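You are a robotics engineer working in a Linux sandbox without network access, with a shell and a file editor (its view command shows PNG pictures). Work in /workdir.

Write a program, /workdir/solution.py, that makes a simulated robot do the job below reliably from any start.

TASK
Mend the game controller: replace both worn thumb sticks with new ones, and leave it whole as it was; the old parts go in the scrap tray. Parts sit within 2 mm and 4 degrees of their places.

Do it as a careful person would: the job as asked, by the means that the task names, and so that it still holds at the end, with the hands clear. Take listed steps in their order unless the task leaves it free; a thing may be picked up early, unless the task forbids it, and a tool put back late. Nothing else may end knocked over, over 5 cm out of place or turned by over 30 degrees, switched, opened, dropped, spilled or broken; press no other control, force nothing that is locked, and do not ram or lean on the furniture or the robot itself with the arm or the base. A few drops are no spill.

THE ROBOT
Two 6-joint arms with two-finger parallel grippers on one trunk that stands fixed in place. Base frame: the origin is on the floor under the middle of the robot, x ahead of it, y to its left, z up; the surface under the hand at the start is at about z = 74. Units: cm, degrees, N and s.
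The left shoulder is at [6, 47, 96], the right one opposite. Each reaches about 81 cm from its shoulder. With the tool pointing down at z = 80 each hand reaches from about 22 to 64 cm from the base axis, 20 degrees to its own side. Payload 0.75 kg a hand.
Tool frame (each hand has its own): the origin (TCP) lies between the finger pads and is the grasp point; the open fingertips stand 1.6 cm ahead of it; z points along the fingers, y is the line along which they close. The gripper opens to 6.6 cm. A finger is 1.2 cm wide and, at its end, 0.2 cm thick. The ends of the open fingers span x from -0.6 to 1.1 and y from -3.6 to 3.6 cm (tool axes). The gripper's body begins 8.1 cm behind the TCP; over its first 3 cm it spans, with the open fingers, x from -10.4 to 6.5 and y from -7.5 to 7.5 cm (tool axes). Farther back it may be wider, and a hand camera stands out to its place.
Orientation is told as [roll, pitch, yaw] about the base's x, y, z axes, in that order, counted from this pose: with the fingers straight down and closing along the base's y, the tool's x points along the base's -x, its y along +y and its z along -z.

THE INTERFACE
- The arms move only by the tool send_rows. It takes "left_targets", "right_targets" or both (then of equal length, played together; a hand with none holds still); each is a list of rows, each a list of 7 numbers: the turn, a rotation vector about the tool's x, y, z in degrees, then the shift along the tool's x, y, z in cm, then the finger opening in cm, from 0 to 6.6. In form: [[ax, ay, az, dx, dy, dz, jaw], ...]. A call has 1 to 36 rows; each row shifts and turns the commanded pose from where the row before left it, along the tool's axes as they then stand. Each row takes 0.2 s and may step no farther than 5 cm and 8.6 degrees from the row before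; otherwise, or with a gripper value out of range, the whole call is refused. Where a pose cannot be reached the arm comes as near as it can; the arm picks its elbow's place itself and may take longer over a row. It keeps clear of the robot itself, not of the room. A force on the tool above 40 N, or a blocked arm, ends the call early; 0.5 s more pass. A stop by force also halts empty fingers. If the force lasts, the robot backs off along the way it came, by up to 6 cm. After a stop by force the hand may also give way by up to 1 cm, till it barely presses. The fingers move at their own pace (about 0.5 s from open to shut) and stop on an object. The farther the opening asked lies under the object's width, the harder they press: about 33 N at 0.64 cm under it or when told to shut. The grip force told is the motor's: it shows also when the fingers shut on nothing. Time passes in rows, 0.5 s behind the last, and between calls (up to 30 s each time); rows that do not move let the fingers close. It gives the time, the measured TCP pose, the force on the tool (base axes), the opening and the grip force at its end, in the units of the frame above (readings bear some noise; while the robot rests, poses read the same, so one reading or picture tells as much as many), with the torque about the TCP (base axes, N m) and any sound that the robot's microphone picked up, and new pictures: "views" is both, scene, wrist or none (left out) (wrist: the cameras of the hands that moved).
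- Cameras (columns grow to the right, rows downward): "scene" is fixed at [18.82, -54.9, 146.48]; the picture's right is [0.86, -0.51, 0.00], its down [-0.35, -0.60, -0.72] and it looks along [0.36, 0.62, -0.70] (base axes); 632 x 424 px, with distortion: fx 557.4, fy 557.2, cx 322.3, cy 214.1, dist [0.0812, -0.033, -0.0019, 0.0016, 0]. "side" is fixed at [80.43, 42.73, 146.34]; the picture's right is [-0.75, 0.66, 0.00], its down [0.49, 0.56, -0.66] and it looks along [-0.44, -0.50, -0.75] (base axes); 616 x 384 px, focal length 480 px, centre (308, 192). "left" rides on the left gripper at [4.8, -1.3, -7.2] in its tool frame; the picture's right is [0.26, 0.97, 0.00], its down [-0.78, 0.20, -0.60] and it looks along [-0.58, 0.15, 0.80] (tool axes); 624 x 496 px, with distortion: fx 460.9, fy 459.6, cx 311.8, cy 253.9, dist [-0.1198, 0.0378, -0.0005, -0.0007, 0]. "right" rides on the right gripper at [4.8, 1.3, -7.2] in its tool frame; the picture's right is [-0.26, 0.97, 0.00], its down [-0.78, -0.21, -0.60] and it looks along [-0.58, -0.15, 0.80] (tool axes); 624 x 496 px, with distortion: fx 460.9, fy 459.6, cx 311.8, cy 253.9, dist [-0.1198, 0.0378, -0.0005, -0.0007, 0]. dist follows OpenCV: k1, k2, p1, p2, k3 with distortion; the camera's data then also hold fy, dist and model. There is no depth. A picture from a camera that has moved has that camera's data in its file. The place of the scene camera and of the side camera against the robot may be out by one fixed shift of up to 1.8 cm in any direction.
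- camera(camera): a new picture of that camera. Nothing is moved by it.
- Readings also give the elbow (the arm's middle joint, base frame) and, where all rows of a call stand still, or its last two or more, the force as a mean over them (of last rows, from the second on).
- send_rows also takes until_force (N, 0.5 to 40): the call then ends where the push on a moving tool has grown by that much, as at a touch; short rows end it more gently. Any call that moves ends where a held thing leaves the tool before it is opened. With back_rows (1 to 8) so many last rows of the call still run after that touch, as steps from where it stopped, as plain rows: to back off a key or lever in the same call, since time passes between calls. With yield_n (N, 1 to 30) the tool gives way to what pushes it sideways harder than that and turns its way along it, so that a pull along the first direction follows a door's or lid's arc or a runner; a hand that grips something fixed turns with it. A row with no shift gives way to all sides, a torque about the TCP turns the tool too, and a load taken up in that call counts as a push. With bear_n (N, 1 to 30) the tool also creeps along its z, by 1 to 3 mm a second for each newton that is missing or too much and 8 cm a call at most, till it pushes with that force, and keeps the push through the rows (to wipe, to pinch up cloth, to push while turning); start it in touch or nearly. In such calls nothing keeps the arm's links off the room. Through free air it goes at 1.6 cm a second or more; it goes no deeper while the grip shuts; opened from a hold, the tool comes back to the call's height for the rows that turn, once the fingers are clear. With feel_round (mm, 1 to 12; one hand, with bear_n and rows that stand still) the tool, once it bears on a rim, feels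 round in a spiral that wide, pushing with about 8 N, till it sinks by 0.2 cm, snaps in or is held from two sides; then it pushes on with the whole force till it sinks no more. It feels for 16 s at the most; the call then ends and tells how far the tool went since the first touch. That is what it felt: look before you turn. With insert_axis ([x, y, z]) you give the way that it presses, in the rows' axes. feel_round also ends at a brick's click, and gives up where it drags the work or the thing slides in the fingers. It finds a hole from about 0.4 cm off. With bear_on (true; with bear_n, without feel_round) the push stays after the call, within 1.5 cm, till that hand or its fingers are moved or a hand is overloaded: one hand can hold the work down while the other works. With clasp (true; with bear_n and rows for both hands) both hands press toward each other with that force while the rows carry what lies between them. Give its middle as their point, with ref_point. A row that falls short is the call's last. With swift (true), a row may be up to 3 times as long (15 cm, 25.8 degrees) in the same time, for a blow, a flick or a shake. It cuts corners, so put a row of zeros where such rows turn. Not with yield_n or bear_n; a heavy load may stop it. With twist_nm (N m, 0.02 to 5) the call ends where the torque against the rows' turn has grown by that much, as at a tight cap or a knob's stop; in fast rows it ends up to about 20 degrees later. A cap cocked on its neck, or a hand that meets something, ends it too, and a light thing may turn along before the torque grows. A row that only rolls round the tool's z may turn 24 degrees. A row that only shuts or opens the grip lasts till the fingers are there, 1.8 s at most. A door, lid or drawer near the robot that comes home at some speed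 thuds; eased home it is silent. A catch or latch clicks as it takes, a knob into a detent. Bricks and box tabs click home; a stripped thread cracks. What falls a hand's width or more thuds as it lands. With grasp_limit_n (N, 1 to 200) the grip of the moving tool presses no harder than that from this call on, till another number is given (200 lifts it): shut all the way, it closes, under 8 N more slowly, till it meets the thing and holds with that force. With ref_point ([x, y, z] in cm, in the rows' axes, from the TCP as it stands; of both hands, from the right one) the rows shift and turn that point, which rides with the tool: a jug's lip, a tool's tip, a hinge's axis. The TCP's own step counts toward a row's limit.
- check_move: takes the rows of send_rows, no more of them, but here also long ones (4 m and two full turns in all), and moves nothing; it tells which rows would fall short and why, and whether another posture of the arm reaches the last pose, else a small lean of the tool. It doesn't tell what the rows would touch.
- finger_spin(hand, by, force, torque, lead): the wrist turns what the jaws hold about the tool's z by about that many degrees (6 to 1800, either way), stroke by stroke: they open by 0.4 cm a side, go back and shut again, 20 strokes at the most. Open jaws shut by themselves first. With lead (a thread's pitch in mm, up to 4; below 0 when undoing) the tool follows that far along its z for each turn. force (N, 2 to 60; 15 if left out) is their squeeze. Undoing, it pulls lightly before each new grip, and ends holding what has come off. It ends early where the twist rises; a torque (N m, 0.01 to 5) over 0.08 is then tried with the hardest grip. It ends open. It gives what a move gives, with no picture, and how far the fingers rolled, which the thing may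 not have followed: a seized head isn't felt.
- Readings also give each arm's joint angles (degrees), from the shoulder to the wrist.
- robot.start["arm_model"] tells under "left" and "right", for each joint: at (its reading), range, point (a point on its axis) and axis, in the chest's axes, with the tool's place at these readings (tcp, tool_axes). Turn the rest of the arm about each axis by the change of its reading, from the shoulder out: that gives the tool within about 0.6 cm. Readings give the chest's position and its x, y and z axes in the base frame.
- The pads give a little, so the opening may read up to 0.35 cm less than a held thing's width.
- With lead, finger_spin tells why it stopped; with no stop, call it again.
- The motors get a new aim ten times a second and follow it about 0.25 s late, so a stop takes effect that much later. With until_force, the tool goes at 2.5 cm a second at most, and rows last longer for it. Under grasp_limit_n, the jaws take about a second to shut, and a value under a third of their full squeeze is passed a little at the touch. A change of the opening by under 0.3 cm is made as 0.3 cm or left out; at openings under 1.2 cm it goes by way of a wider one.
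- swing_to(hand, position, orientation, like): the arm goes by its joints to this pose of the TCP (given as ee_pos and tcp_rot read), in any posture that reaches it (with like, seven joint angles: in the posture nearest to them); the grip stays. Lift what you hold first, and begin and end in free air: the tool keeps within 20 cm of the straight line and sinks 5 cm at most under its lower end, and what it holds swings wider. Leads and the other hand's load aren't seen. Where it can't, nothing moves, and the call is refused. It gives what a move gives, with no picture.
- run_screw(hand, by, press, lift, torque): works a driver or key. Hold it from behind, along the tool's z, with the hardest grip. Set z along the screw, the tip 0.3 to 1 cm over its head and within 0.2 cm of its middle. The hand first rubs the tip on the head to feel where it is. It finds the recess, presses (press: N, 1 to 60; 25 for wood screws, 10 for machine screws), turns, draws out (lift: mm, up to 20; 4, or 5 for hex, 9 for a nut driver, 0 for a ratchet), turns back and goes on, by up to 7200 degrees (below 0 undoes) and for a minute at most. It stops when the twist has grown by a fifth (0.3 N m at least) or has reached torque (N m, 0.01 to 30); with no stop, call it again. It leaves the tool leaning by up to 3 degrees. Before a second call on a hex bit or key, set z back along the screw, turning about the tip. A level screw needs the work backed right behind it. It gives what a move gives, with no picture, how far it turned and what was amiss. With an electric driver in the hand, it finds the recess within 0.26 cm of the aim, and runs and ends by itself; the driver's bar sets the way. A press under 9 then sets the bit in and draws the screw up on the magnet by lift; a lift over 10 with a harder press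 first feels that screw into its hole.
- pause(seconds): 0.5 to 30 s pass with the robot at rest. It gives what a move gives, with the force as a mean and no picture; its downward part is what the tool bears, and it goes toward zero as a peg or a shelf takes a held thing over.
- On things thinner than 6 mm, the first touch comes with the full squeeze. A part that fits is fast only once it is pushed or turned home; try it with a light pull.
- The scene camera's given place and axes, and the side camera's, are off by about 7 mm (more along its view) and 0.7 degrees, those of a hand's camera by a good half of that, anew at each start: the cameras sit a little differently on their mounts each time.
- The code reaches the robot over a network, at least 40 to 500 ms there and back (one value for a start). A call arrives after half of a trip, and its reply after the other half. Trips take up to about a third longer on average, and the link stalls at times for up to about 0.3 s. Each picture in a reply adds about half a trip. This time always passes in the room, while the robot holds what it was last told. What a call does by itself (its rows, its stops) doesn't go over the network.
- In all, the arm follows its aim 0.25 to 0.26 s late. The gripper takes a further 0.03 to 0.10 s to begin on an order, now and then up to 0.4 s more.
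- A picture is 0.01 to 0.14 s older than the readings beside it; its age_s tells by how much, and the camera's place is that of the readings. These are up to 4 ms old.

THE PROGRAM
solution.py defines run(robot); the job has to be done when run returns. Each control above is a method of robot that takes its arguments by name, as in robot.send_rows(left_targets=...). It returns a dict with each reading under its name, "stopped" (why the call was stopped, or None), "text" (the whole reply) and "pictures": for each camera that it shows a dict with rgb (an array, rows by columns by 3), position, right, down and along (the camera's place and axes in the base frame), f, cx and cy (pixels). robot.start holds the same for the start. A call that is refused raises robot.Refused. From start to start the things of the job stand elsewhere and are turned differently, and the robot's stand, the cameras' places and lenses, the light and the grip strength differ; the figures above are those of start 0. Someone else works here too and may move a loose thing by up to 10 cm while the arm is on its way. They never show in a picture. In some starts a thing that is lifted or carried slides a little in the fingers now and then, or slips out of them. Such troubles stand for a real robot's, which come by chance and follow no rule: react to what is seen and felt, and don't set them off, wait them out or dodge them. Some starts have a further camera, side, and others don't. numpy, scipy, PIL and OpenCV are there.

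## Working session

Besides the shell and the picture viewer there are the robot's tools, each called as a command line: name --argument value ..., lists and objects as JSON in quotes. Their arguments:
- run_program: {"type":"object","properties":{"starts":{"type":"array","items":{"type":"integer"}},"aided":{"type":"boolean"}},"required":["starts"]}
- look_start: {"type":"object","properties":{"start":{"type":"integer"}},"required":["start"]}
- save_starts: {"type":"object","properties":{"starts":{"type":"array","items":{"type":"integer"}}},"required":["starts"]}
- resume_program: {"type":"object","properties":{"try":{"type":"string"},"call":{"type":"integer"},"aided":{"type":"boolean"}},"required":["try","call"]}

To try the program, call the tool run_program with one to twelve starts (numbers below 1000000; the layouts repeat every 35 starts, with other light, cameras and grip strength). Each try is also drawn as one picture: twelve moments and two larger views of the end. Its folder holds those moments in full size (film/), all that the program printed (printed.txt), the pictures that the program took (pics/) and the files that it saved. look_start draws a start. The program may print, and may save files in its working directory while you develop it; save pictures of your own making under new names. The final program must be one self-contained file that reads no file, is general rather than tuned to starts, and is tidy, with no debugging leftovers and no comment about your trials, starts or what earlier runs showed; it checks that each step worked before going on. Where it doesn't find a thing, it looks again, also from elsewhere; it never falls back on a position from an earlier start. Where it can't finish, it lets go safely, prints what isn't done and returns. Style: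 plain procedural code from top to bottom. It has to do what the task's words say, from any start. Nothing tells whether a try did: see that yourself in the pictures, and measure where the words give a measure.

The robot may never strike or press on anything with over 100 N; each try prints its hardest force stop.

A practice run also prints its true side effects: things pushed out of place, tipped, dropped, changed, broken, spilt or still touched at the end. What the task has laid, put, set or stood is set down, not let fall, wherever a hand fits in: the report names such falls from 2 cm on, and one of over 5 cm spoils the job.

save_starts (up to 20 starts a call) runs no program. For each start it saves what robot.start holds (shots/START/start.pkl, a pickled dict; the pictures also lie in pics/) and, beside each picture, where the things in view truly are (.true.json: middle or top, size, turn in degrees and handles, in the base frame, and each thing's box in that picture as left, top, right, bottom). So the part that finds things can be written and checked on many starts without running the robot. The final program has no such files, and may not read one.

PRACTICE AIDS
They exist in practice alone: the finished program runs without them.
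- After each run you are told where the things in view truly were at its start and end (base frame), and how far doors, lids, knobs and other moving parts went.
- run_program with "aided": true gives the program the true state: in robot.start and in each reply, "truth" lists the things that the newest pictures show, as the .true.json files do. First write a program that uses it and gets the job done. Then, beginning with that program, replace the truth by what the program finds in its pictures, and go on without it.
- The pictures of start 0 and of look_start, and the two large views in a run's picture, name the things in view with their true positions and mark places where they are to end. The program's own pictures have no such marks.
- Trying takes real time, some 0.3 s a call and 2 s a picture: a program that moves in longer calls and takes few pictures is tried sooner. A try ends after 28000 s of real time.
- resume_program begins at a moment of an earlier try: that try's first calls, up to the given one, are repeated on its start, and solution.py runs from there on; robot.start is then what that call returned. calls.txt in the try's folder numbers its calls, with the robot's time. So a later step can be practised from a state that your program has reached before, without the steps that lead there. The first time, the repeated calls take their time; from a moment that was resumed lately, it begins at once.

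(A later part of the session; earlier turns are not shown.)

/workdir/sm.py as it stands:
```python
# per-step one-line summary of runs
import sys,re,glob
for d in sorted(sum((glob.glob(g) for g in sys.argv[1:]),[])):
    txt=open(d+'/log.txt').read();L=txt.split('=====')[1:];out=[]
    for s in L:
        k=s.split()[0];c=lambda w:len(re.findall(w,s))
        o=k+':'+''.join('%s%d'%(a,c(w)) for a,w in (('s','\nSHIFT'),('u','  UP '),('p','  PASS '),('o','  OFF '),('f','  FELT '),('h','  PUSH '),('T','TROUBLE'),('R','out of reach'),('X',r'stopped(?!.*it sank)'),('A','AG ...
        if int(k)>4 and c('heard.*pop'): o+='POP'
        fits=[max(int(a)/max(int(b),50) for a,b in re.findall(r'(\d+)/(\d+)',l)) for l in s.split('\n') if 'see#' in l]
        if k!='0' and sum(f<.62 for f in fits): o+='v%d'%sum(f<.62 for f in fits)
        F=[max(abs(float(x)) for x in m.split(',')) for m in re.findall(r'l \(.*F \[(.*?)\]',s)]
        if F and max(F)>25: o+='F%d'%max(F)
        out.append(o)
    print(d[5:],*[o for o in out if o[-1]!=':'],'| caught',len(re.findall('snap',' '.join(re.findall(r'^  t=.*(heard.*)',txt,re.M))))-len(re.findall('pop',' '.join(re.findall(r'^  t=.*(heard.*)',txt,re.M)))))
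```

```bash
cd /workdir && python3 sm.py 'runs/035*' && awk '/===== 8/{p=1} p' runs/035_start113/log.txt | grep -v "miss\|TRUTH \(phone\|flat\|large\|cloth\|scrap\|worn\|controller leaf\)" | cut -c1-200 | head -150
```

```text
035_start113 1:s1u3p1v6 2:u3p1 3:v1 4:v1 5:o5f1h2 6:o2f1h3 7:o4f1 8:o19f8h23T6X3POPv12F38 | caught -4
035_start120 1:s2u2p1T1X1v1 2:u4p1 5:o3f1 6:o5f1h3 7:o7f1v4 8:o6f1 11:s1 | caught 0
035_start121 1:s2u2p1 2:u3p1 5:o3f1h3 6:o3f1h3 7:o2f1h3 8:o3f1 9:v1 10:v1 11:s1 | caught 0
035_start122 1:s2u3p1v1 2:u3p1 5:o5f1h4 6:o3f1h3T1v4 7:o7f1 8:o7f1h3 9:s1v2 10:v9 11:s1 | caught 0
035_start123 1:s1u2p1 2:u5p1 5:o3f1h3 6:o5f1h4 7:o7f1 8:o4f1h2 9:v1 10:s1 11:s1v1 | caught 0
035_start124 1:s3u2p1 2:u3p1 5:o4f1h3 6:o4f1h2 7:o4f1h1v4 8:o4f1h2 9:v3 11:s1 | caught 0
===== 8 put the plate on
  t=487.2 r (33.51 -4.87 74.35 | 7.8 -40.2 yaw -3.5) F [-2.6, -1.4, 18.9] jaw 2.99 lag [-0.94 -1.43 -2.56]
FIT plate (0.00 0.00 0.50 | -0.0 -20.0 yaw 180.0) 1.0873678526185906
  t=490.3 l (33.02 16.10 80.34 | -14.5 13.5 yaw 46.2) F [0.9, -0.4, 2.9] jaw 6.6 lag [-0.11  0.27 -1.25]
  see#111 l plate 254/254 (33.12 16.06 74.67 | 0.1 -0.8 yaw -133.2) hand in it (-0.02 -0.05 5.67 | -0.4 -20.4 yaw 179.4)
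  t=493.4 l (33.10 15.93 77.45 | -14.2 13.6 yaw 46.2) F [0.9, -1.5, 2.3] jaw 6.6 lag [-0.23  0.5  -1.22]
  see#112 l plate 241/247 (33.06 15.99 74.64 | 0.0 -0.1 yaw -133.0) hand in it (0.01 0.07 2.81 | -0.3 -19.8 yaw 179.1)
  t=496.5 l (32.84 16.07 75.05 | -14.3 14.3 yaw 46.7) F [-4.3, 2.7, 2.5] jaw 6.6 lag [ 0.22  0.19 -0.95]
  t=499.1 l (33.14 15.89 75.19 | -14.8 13.5 yaw 46.9) F [-2.2, 0.9, 2.2] jaw 6.6 lag [ 0.03  0.33 -1.04]
  t=500.7 l (33.15 15.90 75.16 | -14.8 13.5 yaw 46.9) F [-3.9, 2.5, 1.6] jaw 5.3 lag [ 0.02  0.32 -1.01]
   GRASPED plate 5.3 (-0.00 0.13 0.52 | 0.2 -20.0 yaw 179.9)
  see#113 l plate 216/232 (33.15 15.92 74.65 | -0.1 0.0 yaw -132.9) hand in it (0.02 0.01 0.51 | 0.1 -19.9 yaw 179.9)
  t=503.4 l (33.22 16.00 80.11 | -14.6 13.7 yaw 46.5) F [-0.4, -0.1, -3.8] jaw 5.3 lag [ 0.4  -0.14 -0.03]
  t=506.3 l (39.51 2.75 79.70 | -19.3 5.3 yaw 75.1) F [1.1, -1.6, -0.3] jaw 0.0 lag [ 1.1  -2.92 -1.  ] stopped in row 8 (left hand): the held thing left the tool; the commanded pose is now the measur
TROUBLE the plate slipped out of the fingers
   TRUTH game controller [38.0, -0.1, 75.1] -104.0 1 [73.9, 76.3]
   TRUTH new thumb stick [40.6, 1.6, 76.6] -104.0 1 [75.4, 77.9]
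   TRUTH new thumb stick [39.5, -2.8, 76.6] -104.0 1 [75.3, 77.9]
   TRUTH stick retainer [40.1, -0.6, 75.8] -103.0 1 [75.3, 76.2]
   TRUTH controller faceplate [36.8, 6.9, 76.0] -128.0 8 [74.4, 77.6]
  t=508.4 l (39.52 2.74 79.70 | -19.3 5.3 yaw 75.1) F [-2.8, 1.9, -0.1] jaw 3.2 lag [-0.01  0.01  0.  ]
  t=510.0 l (39.70 2.58 79.89 | -18.5 3.4 yaw 75.7) F [5.1, -5.0, -3.8] jaw 3.2 lag [ 0.06 -0.24  0.92]
  t=512.6 l (39.27 2.68 83.57 | -18.5 4.1 yaw 75.6) F [0.1, -0.1, -4.7] jaw 3.2 lag [ 0.42 -0.31  1.2 ]
  t=515.7 l (39.50 8.86 101.97 | -31.2 4.7 yaw 80.6) F [1.5, -1.6, -3.2] jaw 6.6 lag [ 0.24 -0.17  0.82]
  see#114 l plate 201/350 346/350 (36.50 7.10 75.98 | -6.7 2.3 yaw -124.6) hand in it (-0.03 2.34 26.11 | 11.9 -21.6 yaw -155.2)
  t=517.9 r (33.50 -4.85 74.35 | 7.9 -40.0 yaw -2.8) F [-0.4, -4.2, 18.0] jaw 2.99 lag [-0.83 -1.23 -2.34]
FIT plate (0.00 0.00 0.50 | -0.0 -20.0 yaw 180.0) 0.27308294076416983
  t=521.4 l (37.31 8.78 79.23 | -16.5 10.7 yaw 56.0) F [1.1, -0.4, 2.7] jaw 6.6 lag [-0.44  0.08 -0.78]
  see#115 l plate 215/217 (37.19 7.35 75.86 | -3.9 -2.2 yaw -122.8) hand in it (-1.14 -0.43 3.45 | -3.8 -17.5 yaw 179.5)
  t=524.5 l (36.98 7.40 78.31 | -16.5 10.6 yaw 57.3) F [0.7, -0.7, 2.1] jaw 6.6 lag [-0.06  0.4  -0.74]
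  see#116 l plate 238/246 (36.98 7.42 75.94 | -0.1 0.3 yaw -122.9) hand in it (0.03 0.01 2.37 | 0.2 -19.4 yaw -179.9)
  t=527.7 l (36.92 7.27 76.28 | -16.7 10.5 yaw 57.4) F [1.1, -1.4, 3.4] jaw 6.6 lag [-0.06  0.49 -0.67]
  t=529.3 l (36.93 7.31 76.23 | -16.8 10.6 yaw 57.3) F [2.1, -1.3, 3.8] jaw 5.33 lag [-0.06  0.45 -0.62]
   GRASPED plate 5.33 (0.13 0.01 0.29 | 0.2 -19.9 yaw -179.9)
  see#117 l plate 211/230 (36.91 7.24 75.90 | -1.8 -1.8 yaw -122.4) hand in it (-0.06 -0.01 0.33 | -2.4 -19.4 yaw -179.9)
  t=531.8 l (37.07 7.39 79.88 | -14.5 12.3 yaw 57.7) F [-0.8, 0.4, -3.4] jaw 5.33 lag [ 0.39 -0.36  0.89]
  t=533.8 l (40.65 -0.06 79.70 | -18.4 5.5 yaw 80.0) F [-6.8, 7.3, 1.7] jaw 5.33 lag [-0.04 -0.21 -0.19]
  see#118 l plate 203/231 (40.65 -0.12 79.37 | 0.3 -0.3 yaw -100.1) hand in it (-0.06 -0.01 0.34 | -2.3 -19.4 yaw -179.8)
   OFF (0.13 -0.01 3.46 | 0.2 0.3 yaw -0.4)
  t=536.9 l (40.50 -0.18 78.14 | -18.7 5.5 yaw 80.5) F [1.4, -2.3, 2.4] jaw 5.33 lag [ 0.05  0.43 -0.73]
  see#119 l plate 208/231 (40.49 -0.24 77.81 | 0.1 -0.1 yaw -99.6) hand in it (-0.06 -0.01 0.33 | -2.4 -19.4 yaw -179.8)
   OFF (0.27 -0.15 1.90 | 0.0 0.1 yaw 0.1)
  t=540.1 l (40.64 0.02 78.03 | -18.8 5.5 yaw 80.6) F [0.9, -1.3, 1.9] jaw 5.33 lag [ 0.01  0.35 -0.63]
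  see#120 l plate 211/230 (40.63 -0.04 77.70 | -0.0 -0.1 yaw -99.5) hand in it (-0.06 -0.00 0.33 | -2.4 -19.4 yaw -179.8)
   OFF (0.05 -0.04 1.79 | 0.1 0.0 yaw 0.2)
  t=542.8 l (40.70 -0.12 76.64 | -19.2 5.4 yaw 81.2) F [-5.6, 5.8, 9.3] jaw 5.33 lag [-0.06  0.49 -1.32]
   DOWN (0.18 0.05 0.40 | 0.0 -0.4 yaw 0.7)
  t=559.8 l (40.74 -0.31 76.35 | -20.8 5.4 yaw 80.6) F [3.6, -1.2, 8.4] jaw 5.33 lag [-0.1   0.69 -1.03] the left tool went since the first touch: [0.02, -0.14, -0.33]
  see#121 l plate 202/230 (40.74 -0.24 76.05 | 8.8 -0.1 yaw -100.0) hand in it (0.03 0.01 0.31 | -0.4 -30.1 yaw -179.8)
   FELT (0.23 0.09 0.14 | -1.4 8.7 yaw -0.3) 3
   TRUTH game controller [38.1, 0.0, 75.1] -105.0 1 [73.9, 76.2]
   TRUTH new thumb stick [40.7, 1.7, 76.6] -104.0 1 [75.3, 77.9]
   TRUTH new thumb stick [39.5, -2.8, 76.6] -104.0 1 [75.3, 77.9]
   TRUTH stick retainer [40.1, -0.6, 75.8] -103.0 1 [75.3, 76.2]
   TRUTH controller faceplate [40.3, -0.6, 76.2] -104.0 3 [75.4, 77.0]
  t=561.9 l (40.73 -0.31 76.36 | -20.7 5.3 yaw 80.6) F [1.0, 0.1, 11.2] jaw 5.33 lag [-0.76  0.83 -2.18]
   PUSH [1.0, 0.1, 11.2] 3
  t=563.5 l (40.73 -0.31 76.34 | -20.6 5.3 yaw 80.6) F [-2.4, 3.6, 15.7] jaw 5.33 lag [-1.01  1.15 -2.92]
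   PUSH [-2.4, 3.6, 15.7] 3
  t=565.1 l (40.74 -0.31 76.34 | -20.6 5.3 yaw 80.7) F [-1.6, 2.4, 19.3] jaw 5.33 lag [-1.26  1.47 -3.66]
   PUSH [-1.6, 2.4, 19.3] 3
  t=566.6 l (40.76 -0.32 76.29 | -20.7 5.1 yaw 80.7) F [0.8, -0.8, 24.1] jaw 5.33 lag [-1.53  1.8  -4.36]
   PUSH [0.8, -0.8, 24.1] 3
  t=568.2 l (40.75 -0.30 76.27 | -20.6 5.0 yaw 80.7) F [-3.2, 4.0, 27.5] jaw 5.33 lag [-1.78  2.1  -5.08]
   PUSH [-3.2, 4.0, 27.5] 3
  t=569.8 l (40.75 -0.30 76.27 | -20.5 5.1 yaw 80.7) F [-6.4, 8.3, 32.2] jaw 5.33 lag [-2.03  2.42 -5.82]
   PUSH [-6.4, 8.3, 32.2] 3
  t=571.4 l (40.73 -0.31 76.24 | -20.7 5.0 yaw 80.7) F [3.7, -1.7, 1.6] jaw 5.33 lag [-0.11  0.01 -0.17]
  see#122 l plate 198/227 (40.72 -0.23 76.00 | 9.0 0.7 yaw -100.1) hand in it (0.04 0.02 0.26 | 0.8 -29.9 yaw -179.7)
   OFF (0.22 0.07 0.09 | -2.2 8.7 yaw -0.3)
  t=574.8 l (40.59 -0.21 78.44 | -29.8 4.3 yaw 80.5) F [-2.9, 2.6, 3.2] jaw 5.33 lag [ 0.41  0.24 -0.67] heard: pop, pop, pop
  see#123 l plate 208/220 (40.58 -0.13 78.17 | 3.2 -0.5 yaw -99.7) hand in it (0.06 0.02 0.28 | 0.8 -33.3 yaw -179.8)
   OFF (0.14 -0.08 2.26 | -0.1 3.2 yaw 0.1)
  t=577.8 l (40.71 -0.41 78.64 | -33.5 4.7 yaw 80.3) F [-5.4, 3.9, 4.9] jaw 5.33 lag [ 0.34  0.51 -1.05]
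  see#124 l plate 209/220 (40.70 -0.34 78.37 | -0.5 -0.1 yaw -99.8) hand in it (0.07 0.02 0.28 | 0.9 -33.3 yaw -179.9)
   OFF (0.34 0.07 2.46 | 0.2 -0.5 yaw -0.1)
  t=580.9 l (40.66 -0.27 78.61 | -33.8 4.5 yaw 80.2) F [-5.2, 3.1, 7.2] jaw 5.33 lag [ 0.38  0.55 -1.27]
  see#125 l plate 208/220 (40.65 -0.21 78.33 | -0.8 -0.4 yaw -99.8) hand in it (0.06 0.02 0.27 | 0.8 -33.3 yaw -179.9)
   OFF (0.21 0.01 2.42 | 0.5 -0.8 yaw -0.0)
  t=584.0 l (40.72 -0.15 78.50 | -33.8 4.6 yaw 80.4) F [-5.4, 3.7, 7.3] jaw 5.33 lag [ 0.34  0.53 -1.41]
  see#126 l plate 210/220 (40.71 -0.09 78.22 | -0.8 -0.2 yaw -99.6) hand in it (0.06 0.02 0.27 | 0.8 -33.4 yaw -179.9)
   OFF (0.09 0.04 2.31 | 0.3 -0.7 yaw 0.1)
  t=587.1 l (40.71 -0.08 78.42 | -33.7 4.4 yaw 80.3) F [-6.5, 4.2, 9.6] jaw 5.33 lag [ 0.34  0.5  -1.53]
  see#127 l plate 208/219 (40.70 -0.02 78.14 | -0.7 -0.5 yaw -99.7) hand in it (0.07 0.03 0.28 | 0.8 -33.4 yaw -179.8)
   OFF (0.02 0.02 2.23 | 0.6 -0.6 yaw 0.0)
  t=590.0 l (40.98 -0.39 76.96 | -34.8 4.4 yaw 80.7) F [-7.9, 9.5, 19.3] jaw 5.33 lag [ 0.07  0.81 -2.61]
   DOWN (0.28 0.34 0.77 | 0.5 -1.6 yaw 0.4)
  t=607.0 l (41.14 -0.56 77.00 | -34.7 4.2 yaw 81.0) F [-0.7, 2.9, 12.1] jaw 5.33 lag [-0.09  0.98 -2.65] the left tool went since the first touch: [0.14, -0.15, 0.04]
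  see#128 l plate 185/215 (41.14 -0.40 76.73 | 5.0 -1.0 yaw -98.7) hand in it (0.14 0.03 0.28 | 0.9 -40.0 yaw 179.8)
   FELT (0.31 0.52 0.82 | 0.1 5.1 yaw 1.0) 0
   TRUTH game controller [38.0, 0.0, 75.1] -104.0 0 [74.0, 76.2]
   TRUTH new thumb stick [40.6, 1.8, 76.7] -104.0 0 [75.4, 78.0]
   TRUTH new thumb stick [39.5, -2.7, 76.7] -103.0 0 [75.4, 78.0]
   TRUTH stick retainer [40.0, -0.5, 75.9] -100.0 1 [75.4, 76.4]
   TRUTH controller faceplate [40.5, -0.4, 76.5] -102.0 5 [75.4, 77.6]
  t=624.5 l (41.20 -0.77 77.00 | -34.3 3.8 yaw 81.0) F [1.9, -1.4, 6.6] jaw 5.3 lag [-0.76  0.98 -2.22] the left tool went since the first touch: [0.06, -0.24, 0.05]
  see#129 l plate 197/215 (41.20 -0.62 76.73 | 5.6 -1.3 yaw -98.5) hand in it (0.13 0.03 0.28 | 0.9 -40.3 yaw 179.8)
   FELT (0.52 0.61 0.82 | 0.4 5.7 yaw 1.2) 0
   TRUTH game controller [38.1, 0.0, 75.1] -105.0 0 [74.0, 76.2]
   TRUTH new thumb stick [40.7, 1.7, 76.7] -105.0 0 [75.4, 78.0]
   TRUTH new thumb stick [39.5, -2.8, 76.7] -104.0 0 [75.4, 78.0]
   TRUTH stick retainer [40.1, -0.6, 75.9] -101.0 1 [75.4, 76.4]
   TRUTH controller faceplate [40.6, -0.6, 76.5] -102.0 6 [75.5, 77.6]
  t=642.1 l (41.37 -0.77 76.97 | -34.2 4.3 yaw 80.5) F [0.8, 1.9, 9.5] jaw 5.33 lag [-0.56  0.36 -1.13] the left tool went since the first touch: [0.23, -0.02, -0.01]
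  see#130 l plate 187/216 (41.37 -0.61 76.70 | 5.8 -1.2 yaw -99.2) hand in it (0.13 0.03 0.28 | 1.0 -40.3 yaw 179.8)
   FELT (0.48 0.78 0.79 | 0.2 5.9 yaw 0.6) 0
   TRUTH game controller [38.2, -0.1, 75.1] -106.0 0 [74.0, 76.1]
   TRUTH new thumb stick [40.8, 1.6, 76.7] -106.0 0 [75.4, 78.0]
   TRUTH new thumb stick [39.6, -2.9, 76.7] -105.0 0 [75.4, 77.9]
   TRUTH stick retainer [40.2, -0.7, 75.9] -102.0 1 [75.4, 76.4]
   TRUTH controller faceplate [40.7, -0.6, 76.5] -102.0 5 [75.5, 77.5]
  t=644.2 l (41.34 -0.81 76.97 | -34.1 4.2 yaw 80.5) F [-1.0, 2.8, 11.7] jaw 5.33 lag [-0.77  0.91 -2.52]
   PUSH [-1.0, 2.8, 11.7] 0
  t=645.9 l (41.33 -0.84 76.95 | -34.0 4.6 yaw 80.5) F [-4.9, 6.3, 17.3] jaw 5.3 lag [-0.99  1.24 -3.27]
   PUSH [-4.9, 6.3, 17.3] 0
  t=647.5 l (41.33 -0.84 76.94 | -33.9 4.6 yaw 80.5) F [-5.6, 7.8, 21.9] jaw 5.3 lag [-1.23  1.53 -4.04]
   PUSH [-5.6, 7.8, 21.9] 0
  t=649.0 l (41.34 -0.82 76.92 | -33.7 4.5 yaw 80.8) F [-6.2, 7.1, 26.0] jaw 5.3 lag [-1.46  1.82 -4.79]
   PUSH [-6.2, 7.1, 26.0] 0
  t=650.6 l (41.35 -0.82 76.92 | -33.7 4.5 yaw 80.7) F [-4.9, 7.2, 32.0] jaw 5.33 lag [-1.71  2.12 -5.57]
   PUSH [-4.9, 7.2, 32.0] 0
  t=652.3 l (41.39 -0.89 77.00 | -34.3 4.3 yaw 80.9) F [-0.7, 0.8, -0.7] jaw 5.33 lag [ 0.01 -0.05  0.18]
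TROUBLE the plate does not snap in
   TRUTH game controller [38.2, -0.1, 75.1] -106.0 0 [74.0, 76.2]
   TRUTH new thumb stick [40.9, 1.6, 76.7] -106.0 0 [75.4, 78.0]
   TRUTH new thumb stick [39.6, -2.9, 76.7] -106.0 0 [75.4, 78.0]
   TRUTH stick retainer [40.2, -0.7, 75.9] -102.0 1 [75.4, 76.4]
   TRUTH controller faceplate [40.8, -0.8, 76.5] -102.0 5 [75.4, 77.7]
  t=654.5 l (41.51 -1.05 80.32 | -34.5 3.9 yaw 80.9) F [5.4, -4.4, -4.8] jaw 5.33 lag [-0.07  0.15  0.28]
  t=656.7 l (37.21 7.09 80.19 | -34.7 20.9 yaw 57.4) F [5.5, -3.7, -3.9] jaw 5.33 lag [-0.23  0.22  0.32]
  see#131 l plate 203/214 (37.25 7.20 79.91 | -1.0 0.7 yaw -122.5) hand in it (0.12 0.03 0.27 | 1.1 -39.3 yaw 179.9)
  t=659.8 l (37.14 7.29 77.40 | -33.7 20.2 yaw 56.9) F [-3.5, 3.1, 3.1] jaw 5.33 lag [-0.32 -0.12 -0.65]
  t=661.2 l (37.24 7.17 77.11 | -34.1 20.1 yaw 56.8) F [-3.4, 3.2, 5.9] jaw 5.33 lag [-0.43  0.01 -0.85]
  t=662.6 l (37.45 6.99 76.92 | -34.4 19.8 yaw 56.7) F [-1.6, 1.9, 6.3] jaw 5.33 lag [-0.63  0.18 -1.17]
  t=663.9 l (37.45 6.99 76.91 | -34.5 19.7 yaw 56.8) F [0.1, 0.0, 2.9] jaw 5.33 lag [-0.64  0.18 -0.83]
  t=665.6 l (37.38 7.07 76.82 | -34.2 19.8 yaw 56.5) F [1.5, -0.9, 1.2] jaw 6.6 lag [-0.57  0.1  -0.75]
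  t=667.2 l (37.35 6.99 77.78 | -34.5 19.7 yaw 56.2) F [5.6, -3.8, -4.5] jaw 6.6 lag [-0.23 -0.08  0.31]
  t=669.6 l (37.46 6.89 81.42 | -34.7 19.6 yaw 56.9) F [5.0, -4.4, -3.9] jaw 6.6 lag [-0.26  0.06  0.32]
  see#132 l plate 329/335 (37.16 7.82 76.60 | -1.9 -3.0 yaw -122.9) hand in it (0.60 1.06 4.76 | -0.5 -39.9 yaw -178.9)
FIT plate (0.00 0.00 0.50 | -0.0 -20.0 yaw 180.0) 1.0873678526185906
  t=672.8 l (37.12 8.04 82.19 | -16.9 10.6 yaw 57.2) F [5.6, -5.0, -2.7] jaw 6.6 lag [-0.4  -0.12  0.32]
  see#133 l plate 265/265 (36.41 8.57 75.85 | 1.0 -0.4 yaw -121.9) hand in it (-0.04 0.87 6.34 | 0.1 -21.0 yaw 179.1)
  t=675.9 l (36.30 8.28 78.61 | -17.1 10.5 yaw 57.8) F [0.3, -2.2, 2.2] jaw 6.6 lag [-0.31  0.5  -0.88]
  see#134 l plate 233/239 (36.85 7.83 75.65 | 0.1 -0.4 yaw -121.6) hand in it (-0.11 -0.70 2.96 | -0.2 -20.4 yaw 179.5)
  t=679.0 l (37.02 7.55 76.40 | -17.4 10.2 yaw 58.2) F [-2.0, 1.5, 3.1] jaw 6.6 lag [-0.09  0.32 -0.72]
  t=681.6 l (36.82 7.84 76.13 | -16.9 10.5 yaw 58.3) F [-4.9, 3.2, 3.5] jaw 6.6 lag [ 0.02  0.16 -0.58]
  t=683.1 l (36.94 7.75 76.20 | -17.2 10.3 yaw 58.2) F [-4.4, 3.1, 2.8] jaw 5.33 lag [-0.11  0.26 -0.64]
   GRASPED plate 5.33 (0.01 0.13 0.55 | 0.2 -20.1 yaw 179.8)
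  see#135 l plate 206/228 (36.91 7.59 75.83 | -3.7 -3.6 yaw -121.8) hand in it (-0.14 -0.02 0.38 | -4.6 -18.8 yaw -179.1)
  t=685.7 l (37.04 7.74 79.85 | -13.4 13.9 yaw 59.1) F [0.7, 1.2, -4.4] jaw 5.33 lag [ 0.22 -0.23  0.74]
```

View /workdir/runs/035_start113/film.png

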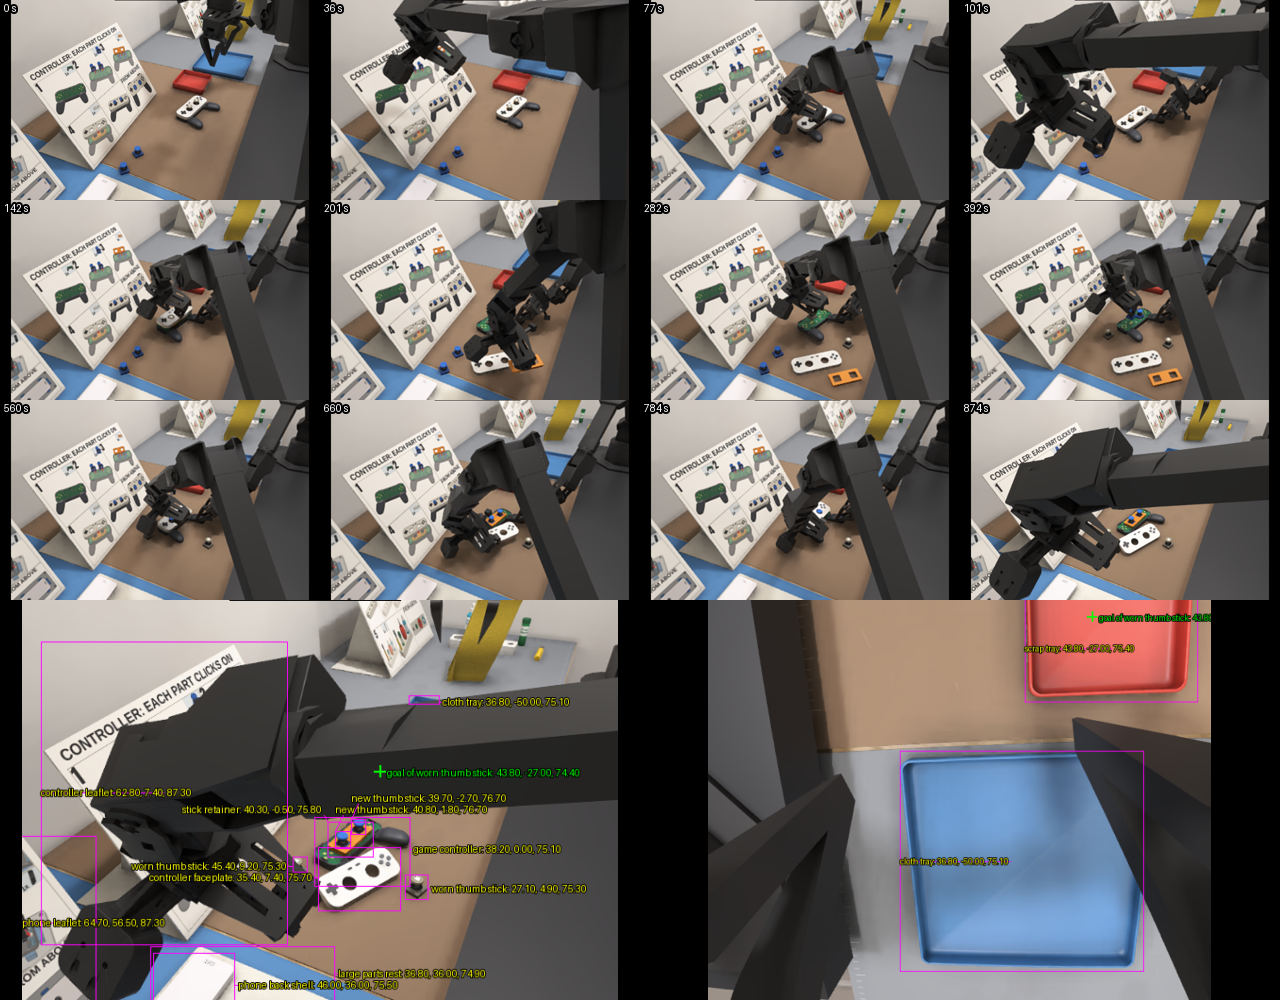

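```bash
cd /workdir && grep -B16 -A30 TROUBLE runs/035_start120/log.txt | grep -v "miss\|TRUTH \(phone\|flat\|large\|cloth\|scrap\|controller leaf\)" | cut -c1-220; grep -h "left the tool" runs/03*/log.txt | cut -c1-400
```

```text
  t=192.6 l (39.37 3.72 77.40 | -20.1 0.8 yaw 87.1) F [5.7, -6.2, -3.9] jaw 5.31 lag [0.39 0.01 0.9 ]
   TRY (-0.01 -0.04 1.49 | -0.0 0.2 yaw 0.1)
   TRY (-0.01 -0.04 1.49 | -0.0 0.2 yaw 0.1)
  t=194.0 l (39.31 3.74 77.70 | -20.0 0.9 yaw 87.1) F [4.1, -4.6, -3.8] jaw 5.31 lag [ 0.45 -0.01  0.98]
   PASS 0.817599248333791
   TRUTH game controller [37.1, 3.7, 75.1] -91.0 1 [73.9, 76.3]
   TRUTH worn thumb stick [39.2, 6.0, 76.6] -91.0 1 [75.3, 77.9]
   TRUTH worn thumb stick [39.2, 1.4, 76.6] -91.0 1 [75.3, 77.9]
   CAP worn 1 0.96195394 0.8554216
   CAP worn 2 0.9728889 0.8650311
  t=196.4 l (39.20 3.85 78.75 | -19.8 1.2 yaw 87.0) F [1.6, -3.0, -3.7] jaw 5.31 lag [ 0.55 -0.12  1.14]
  see#42 l plate 220/250 (39.20 3.96 78.06 | 0.5 0.3 yaw -93.5) hand in it (0.10 0.01 0.69 | 0.3 -20.3 yaw -179.6)
  t=198.4 l (39.22 3.89 79.21 | -19.8 1.1 yaw 87.1) F [2.1, -2.7, -3.8] jaw 5.31 lag [ 0.49 -0.16  1.15]
  t=202.7 l (40.63 18.70 79.33 | -4.4 20.1 yaw 11.1) F [-1.3, 0.4, 0.3] jaw 0.0 lag [0.34 1.95 0.28] stopped in row 14 (left hand): the held thing left the tool; the commanded pose is now the measured one
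TROUBLE the plate slipped out of the fingers
   TRUTH game controller [37.1, 3.8, 75.1] -91.0 1 [73.9, 76.3]
   TRUTH new thumb stick [42.0, 27.2, 75.3] -32.0 0 [74.0, 76.5]
   TRUTH new thumb stick [46.6, 12.4, 75.3] -91.0 0 [74.0, 76.5]
   TRUTH controller faceplate [40.3, 16.7, 74.6] -153.0 0 [74.0, 75.3]
   TRUTH worn thumb stick [39.3, 6.1, 76.6] -91.0 1 [75.4, 77.9]
   TRUTH worn thumb stick [39.2, 1.5, 76.6] -91.0 1 [75.3, 77.9]
  t=205.0 l (40.65 18.65 79.32 | -4.6 20.0 yaw 11.1) F [1.6, -2.7, 0.1] jaw 3.2 lag [-0.02  0.06  0.01]
  t=206.6 l (40.60 18.64 80.12 | -4.7 20.0 yaw 11.1) F [1.4, -1.3, -2.8] jaw 3.2 lag [ 0.45 -0.05  0.84]
  t=209.2 l (40.39 18.74 83.66 | -4.7 20.2 yaw 11.1) F [-1.1, 0.2, -3.6] jaw 3.2 lag [ 0.62 -0.08  1.  ]
  t=213.9 l (40.75 24.82 102.33 | -32.3 5.2 yaw 80.0) F [6.7, -3.2, 1.0] jaw 6.61 lag [-0.    0.05  0.21]
  see#43 l plate 201/350 344/350 (39.14 16.74 73.88 | -2.8 0.7 yaw -155.2) hand in it (-3.92 -5.57 28.82 | 24.9 -16.4 yaw -124.8)
  see#44 l plate 33/350 26/350 37/350 36/350 (48.40 40.12 75.64 | 3.5 7.6 yaw 111.5) hand in it (-8.64 15.43 26.31 | 10.7 32.5 yaw -33.8)
SAVED s2 t 213.9
===== 2 take the retainer off
  t=216.5 r (34.68 -2.15 74.98 | 17.9 -36.9 yaw 11.1) F [0.3, -2.4, 15.6] jaw 2.99 lag [-0.9  -1.3  -2.68]
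PARK retainer (33.50 23.50 73.88 | -0.0 0.0 yaw -152.9) 0.9455695338501315
  t=220.8 l (39.06 3.95 80.61 | -19.9 0.7 yaw 87.0) F [-4.8, 6.6, 1.8] jaw 5.0 lag [ 0.1  -0.46 -0.08]
  see#45 l retainer 159/161 (39.12 4.04 75.20 | 0.8 0.0 yaw -93.3) hand in it (0.01 -0.06 5.41 | 0.5 -20.7 yaw -179.8)
  t=224.1 l (39.03 3.89 77.80 | -19.1 1.1 yaw 86.5) F [-0.3, -0.4, 2.1] jaw 5.0 lag [-0.02  0.36 -0.62]
  t=613.8 r (41.20 1.84 78.10 | 19.2 -3.2 yaw 79.8) F [-0.9, -1.3, 0.6] jaw 0.0 lag [0.3  0.58 2.  ] stopped in row 6 (right hand): the held thing left the tool; the commanded pose is now the measured one
  t=506.3 l (39.51 2.75 79.70 | -19.3 5.3 yaw 75.1) F [1.1, -1.6, -0.3] jaw 0.0 lag [ 1.1  -2.92 -1.  ] stopped in row 8 (left hand): the held thing left the tool; the commanded pose is now the measured one
  t=202.7 l (40.63 18.70 79.33 | -4.4 20.1 yaw 11.1) F [-1.3, 0.4, 0.3] jaw 0.0 lag [0.34 1.95 0.28] stopped in row 14 (left hand): the held thing left the tool; the commanded pose is now the measured one
```

```bash
cd /workdir && python3 - <<'E'
# how much do held parts slide between looks?
import re,glob,numpy as np
for d in sorted(glob.glob('runs/029*')+glob.glob('runs/03[1235]*')):
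    out=[];last=None;step=None
    for l in open(d+'/log.txt'):
        if l.startswith('====='): step=l.split()[1]
        if 'GRASPED' in l: last=None;name=l.split()[1];hold=True;continue
        m=re.match(r'  see#(\d+) . (\w+) .*hand in it \((\S+) (\S+) (\S+) \| (\S+) (\S+) yaw (\S+)\)',l)
        if m and 'name' in globals() and m.group(2)==name and float(m.group(5))<1.8 and abs(float(m.group(3)))<1.5:
            v=np.array(m.groups()[2:],float)
            if last is not None:
                dd=v-last;dd[5]=(dd[5]+90)%180-90
                if abs(dd[:3]).max()>0.2 or abs(dd[3:]).max()>4.5: out.append('%s/%s#%s %s'%(step,name,m.group(1),np.round(dd,2)))
            last=v
    print(d[9:],*out,sep='\n   ') if out else print(d[9:],end=' ')
E
```

```text
start0 start21
   11/worn#146 [ 1.00e-02  1.00e-02  2.30e-01 -1.00e-01 -6.30e+00  1.32e+01]
start107 start109 start110 start112
   8/retainer#103 [ 0.    0.    0.35  0.   -0.6   0.1 ]
start114 start115 start116 start117 start118
   7/new#97 [ 0.   -0.09 -0.32  1.7  -1.3  -0.3 ]
   7/new#99 [ 0.    0.08  0.28 -2.6   1.1   0.3 ]
   7/new#109 [ 0.02 -0.12 -0.47  5.9  -2.   -0.9 ]
   7/new#113 [-0.01  0.15  0.53 -6.    2.7   0.8 ]
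   7/new#124 [-0.02 -0.09 -0.31 -2.8  -0.7   0.1 ]
start154
   3/retainer#57 [ 0.01  0.    0.32 -1.4  -0.7   0.1 ]
start108
   2/retainer#55 [ 0.02  0.01  0.31  0.1  -0.2  -0.1 ]
start111 start153 start189 start113
   8/plate#121 [ 9.00e-02  1.00e-02 -2.00e-02  2.00e+00 -1.07e+01  0.00e+00]
   8/plate#128 [ 0.07  0.    0.    0.1  -6.6  -0.4 ]
   8/plate#139 [  0.05   0.04  -0.09   4.6  -11.7   -0.2 ]
   8/plate#140 [-0.01  0.04 -0.28  5.2   0.1  -2.3 ]
   8/plate#141 [ 0.    0.02 -0.01  0.1  -5.1  -0.9 ]
   8/plate#146 [ 0.04 -0.01 -0.02 -1.3  -6.3   0.3 ]
   8/plate#147 [  0.09  -0.04  -0.1   -3.6  -10.1    0.8 ]
start120 start121 start122
   9/worn#141 [-0.05 -0.04  0.43  4.1  -2.8   0.  ]
   10/worn#150 [ 0.   -0.24 -0.78 -0.2   0.5   0.1 ]
   10/worn#151 [ 0.    0.24  0.78  0.3  -0.5  -0.1 ]
start123
   1/plate#39 [-0.01  0.    0.34 -0.5  -0.4   0.  ]
   8/plate#115 [ 0.01  0.    0.44 -0.3  -0.7  -0.2 ]
   11/controller#145 [ 2.00e-02 -4.70e-01  4.20e-01 -2.46e+01 -1.30e+00  4.40e+00]
start124 
```

```bash
cd /workdir && python3 - <<'E'
import cv2,numpy as np
a=cv2.imread('runs/035_start113/see114_plate.jpg');b=cv2.imread('runs/035_start122/see141_worn.jpg');c=cv2.imread('runs/035_start123/see145_controller.jpg');d=cv2.imread('runs/035_start122/see150_worn.jpg')
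cv2.imwrite('v/a.png',np.vstack([np.hstack([a,b]),np.hstack([c,d])]))
E
grep -B3 -A3 "see#141 \|see#150 " runs/035_start122/log.txt | cut -c1-170
```

```text
  t=633.0 r (39.77 -5.98 75.72 | 9.5 18.4 yaw -29.3) F [5.5, 3.8, 6.3] jaw 1.66 lag [-0.45 -0.31 -0.67]
   GRASPED worn 1 1.66 (-0.05 0.04 0.91 | -17.5 9.8 yaw 60.4)
  see#140 r worn 54/88 (39.90 -6.05 75.07 | -0.4 1.3 yaw -94.5) hand in it (-0.06 -0.15 0.64 | -17.9 8.5 yaw 65.4)
  see#141 r worn 85/111 (39.85 -6.05 74.63 | 2.7 5.1 yaw -94.7) hand in it (-0.11 -0.19 1.07 | -13.8 5.7 yaw 65.4)
  t=635.7 r (39.94 -5.84 79.37 | 9.1 18.5 yaw -28.9) F [0.4, -0.1, -3.1] jaw 1.63 lag [0.08 0.09 1.06]
      miss [ 0.17  0.14 -0.33] sag [ 0.02 -0.42  0.27 -0.12 -0.24  0.36]
  t=639.6 r (57.47 -18.02 79.67 | 14.8 -4.3 yaw -109.4) F [-9.5, -4.3, 2.0] jaw 1.63 lag [ 0.11 -0.93 -0.29]
--
   GRASPED worn 2 1.7 (0.11 -0.04 0.95 | 0.2 34.4 yaw 0.3)
  see#148 r worn 43/84 (35.75 9.21 74.03 | 0.3 0.3 yaw -102.6) hand in it (0.03 -0.02 0.94 | 0.8 33.9 yaw -0.3)
  see#149 r worn 43/84 (35.75 9.21 74.03 | 0.3 0.3 yaw -102.6) hand in it (0.03 -0.02 0.94 | 0.8 33.9 yaw -0.3)
  see#150 r worn 24/86 (35.99 9.16 74.81 | -0.2 0.2 yaw -102.8) hand in it (0.03 -0.26 0.16 | 0.6 34.4 yaw -0.2)
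  see#151 r worn 43/84 (35.75 9.21 74.03 | 0.3 0.3 yaw -102.6) hand in it (0.03 -0.02 0.94 | 0.9 33.9 yaw -0.3)
  see#152 r worn 47/82 (35.75 9.23 74.01 | 1.9 -0.4 yaw -102.8) hand in it (0.01 -0.01 0.96 | 0.4 32.2 yaw -0.2)
  t=674.5 r (35.68 8.83 78.30 | 32.3 -8.0 yaw -102.7) F [3.8, 5.4, -4.5] jaw 1.7 lag [0.2  0.18 1.13]
```

View /workdir/v/a.png

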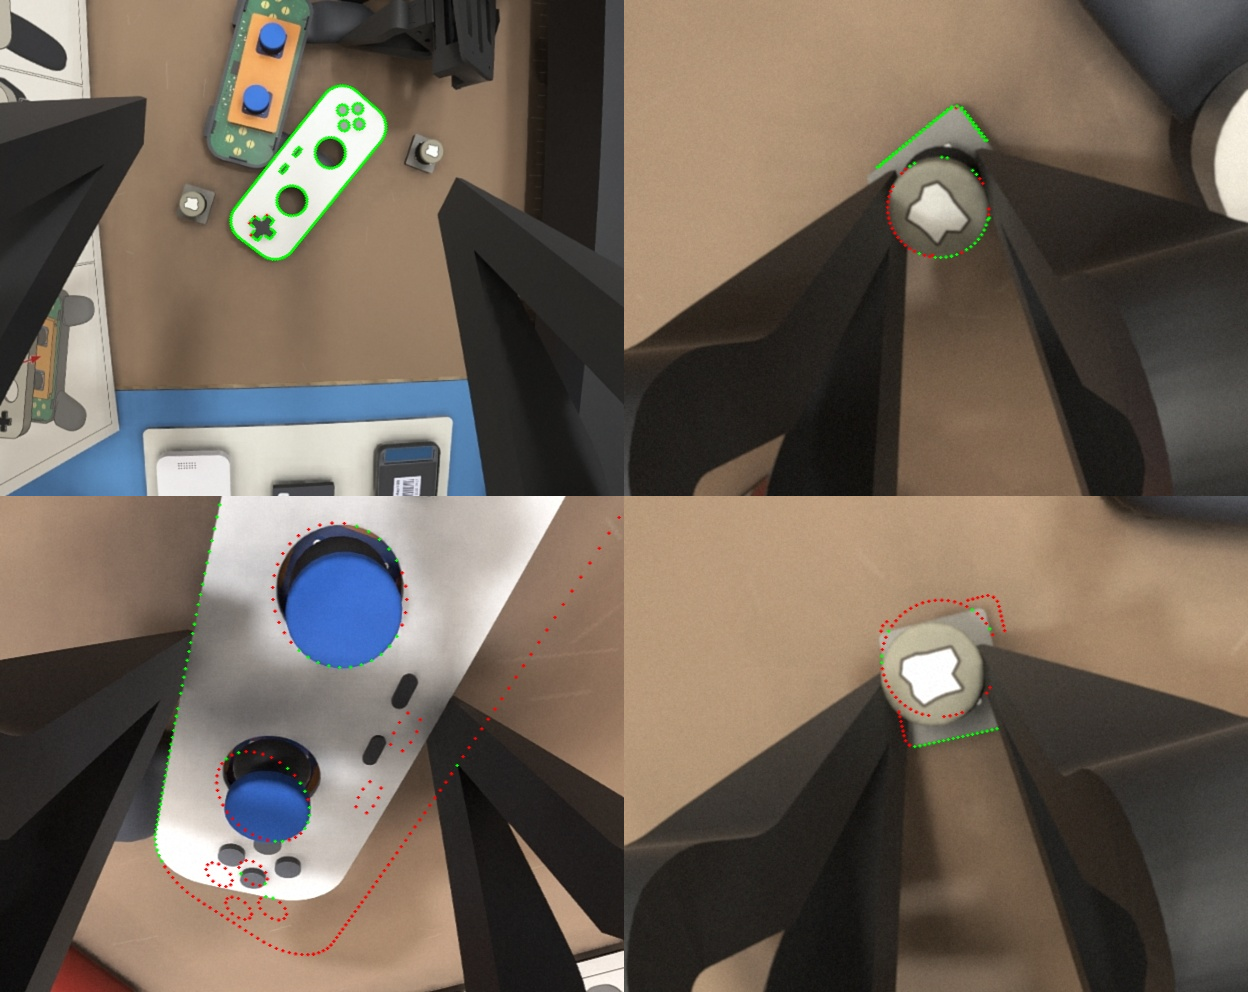

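```bash
cd /workdir && python3 - <<'E'
import re,glob,numpy as np,collections
R=collections.defaultdict(list)
for d in sorted(glob.glob('runs/03[35]*')):
    grp=[]
    for l in list(open(d+'/log.txt'))+['end']:
        m=re.match(r'  see#(\d+) (.) ([a-z ]+) (\d.*?) \(.*hand in it \((\S+) (\S+) (\S+) \| (\S+) (\S+) yaw (\S+)\)',l)
        if m:
            f=max((int(a)/max(int(b),50),int(a)) for a,b in re.findall(r'(\d+)/(\d+)',m.group(4)))
            z=float(m.group(7))
            if z<15: grp.append((m.group(3),f,z,d[14:]+'#'+m.group(1),abs(np.hypot(float(m.group(8)),float(m.group(9))))))
        elif grp:
            for k in set(g[0] for g in grp):
                b=max((g for g in grp if g[0]==k),key=lambda g:g[1]); R[k,'near' if b[2]<1.9 else 'far'].append((b[1][0],b[1][1],b[3],b[4]))
            grp=[]
for k,v in sorted(R.items()):
    v.sort(); print(k,len(v),'med %.2f'%v[len(v)//2][0],' '.join('%.2f(%d,%s,p%d)'%x for x in v[:6]))
E
grep -A6 -B3 "see#145 " runs/035_start123/log.txt | cut -c1-190
```

```text
('board', 'far') 222 med 0.88 0.50(25,124#103,p19) 0.54(27,153#107,p19) 0.60(30,120#102,p19) 0.60(30,189#133,p19) 0.64(32,121#91,p20) 0.66(33,113#102,p19)
('caps on plate', 'far') 25 med 0.72 0.54(60,113#43,p20) 0.58(60,113#48,p20) 0.58(65,122#42,p19) 0.58(65,189#38,p19) 0.61(68,108#35,p19) 0.62(70,111#37,p20)
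('caps on retainer', 'far') 38 med 0.82 0.49(55,189#52,p19) 0.63(67,153#57,p19) 0.70(72,124#57,p19) 0.71(79,120#51,p19) 0.71(80,120#53,p18) 0.71(80,189#48,p19)
('caps on retainer', 'near') 1 med 0.90 0.90(101,108#47,p19)
('controller', 'far') 109 med 0.93 0.70(125,122#34,p40) 0.77(128,153#38,p41) 0.77(136,108#27,p40) 0.78(132,113#35,p41) 0.78(208,123#146,p0) 0.78(125,122#33,p41)
('controller', 'near') 38 med 0.84 0.71(206,122#163,p20) 0.72(210,122#30,p20) 0.74(169,111#25,p19) 0.74(199,123#25,p0) 0.74(217,108#140,p20) 0.75(200,153#32,p0)
('new', 'far') 71 med 0.96 0.03(4,122#88,p19) 0.07(10,189#100,p20) 0.25(43,189#75,p20) 0.71(104,113#90,p19) 0.74(111,153#24,p20) 0.74(108,113#89,p19)
('new', 'near') 148 med 0.96 0.79(79,189#106,p20) 0.82(89,120#87,p20) 0.85(93,124#89,p19) 0.85(88,113#83,p16) 0.85(75,113#91,p19) 0.86(90,113#81,p17)
('plate', 'far') 57 med 0.98 0.18(34,113#164,p19) 0.18(33,113#157,p19) 0.42(148,113#154,p63) 0.93(236,153#121,p20) 0.94(248,123#113,p20) 0.95(244,121#97,p20)
('plate', 'near') 151 med 0.89 0.82(202,189#158,p21) 0.82(189,153#127,p24) 0.82(189,153#128,p23) 0.82(204,123#119,p21) 0.83(203,189#157,p21) 0.83(206,121#102,p20)
('retainer', 'far') 50 med 0.99 0.92(118,153#52,p21) 0.95(170,153#104,p19) 0.96(139,189#43,p20) 0.96(142,124#52,p20) 0.96(154,108#44,p20) 0.96(155,153#51,p21)
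('retainer', 'near') 143 med 0.92 0.78(129,153#117,p20) 0.78(129,153#118,p20) 0.78(132,111#106,p20) 0.78(132,111#107,p20) 0.79(129,153#54,p20) 0.79(137,108#102,p20)
('tray', 'far') 18 med 0.95 0.71(80,189#186,p23) 0.72(43,111#124,p21) 0.76(87,120#133,p19) 0.76(53,122#143,p11) 0.76(38,153#140,p19) 0.78(58,121#118,p31)
('worn', 'far') 92 med 0.79 0.60(86,122#138,p19) 0.63(92,122#139,p19) 0.63(96,111#127,p34) 0.68(105,153#144,p19) 0.70(91,153#134,p23) 0.71(92,122#147,p34)
('worn', 'near') 86 med 0.71 0.51(45,153#145,p20) 0.55(55,122#153,p31) 0.56(43,108#129,p35) 0.56(50,113#67,p19) 0.57(47,122#152,p32) 0.59(51,189#171,p32)
      miss [-0.12  0.22 -0.63] sag [ 0.08 -0.27 -1.28 -0.03  0.76 -0.06]
  t=713.8 l (36.16 10.41 75.94 | -0.1 -0.2 yaw -38.8) F [6.3, -6.6, 0.7] jaw 5.38 lag [ 0.2  -0.29  1.16]
      miss [ 0.31 -0.24  0.09] sag [ 0.03 -0.34 -1.03  0.01  0.76 -0.19]
  see#145 l controller 31/267 65/268 78/266 (36.69 11.03 75.29 | 18.5 -16.1 yaw -43.0) hand in it (0.03 -0.47 0.92 | -24.4 -1.1 yaw 4.2)
  see#146 l controller 54/224 79/262 208/267 (36.29 10.31 73.86 | 0.2 -0.3 yaw -42.6) hand in it (-0.16 -0.00 2.08 | -0.2 -0.1 yaw 3.9)
  t=716.8 l (35.49 10.66 76.84 | -0.3 0.2 yaw -34.2) F [-0.2, -0.4, 0.7] jaw 5.38 lag [ 0.1   0.06 -0.07]
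      miss [-0.21 -0.1  -0.09] sag [ 0.03 -0.35 -1.1   0.01  0.83  0.02]
  t=718.1 l (35.50 10.63 76.27 | -0.4 0.3 yaw -34.2) F [-0.2, 1.3, 0.5] jaw 5.38 lag [ 0.09  0.1  -0.  ]
  t=719.5 l (35.48 10.67 75.93 | -0.2 0.4 yaw -34.2) F [-0.8, 2.8, 4.0] jaw 5.38 lag [ 0.12  0.05 -0.15]
  t=720.8 l (35.54 10.59 75.89 | -0.5 0.2 yaw -34.2) F [-3.2, 4.0, 9.1] jaw 5.36 lag [ 0.05  0.14 -0.62]
```

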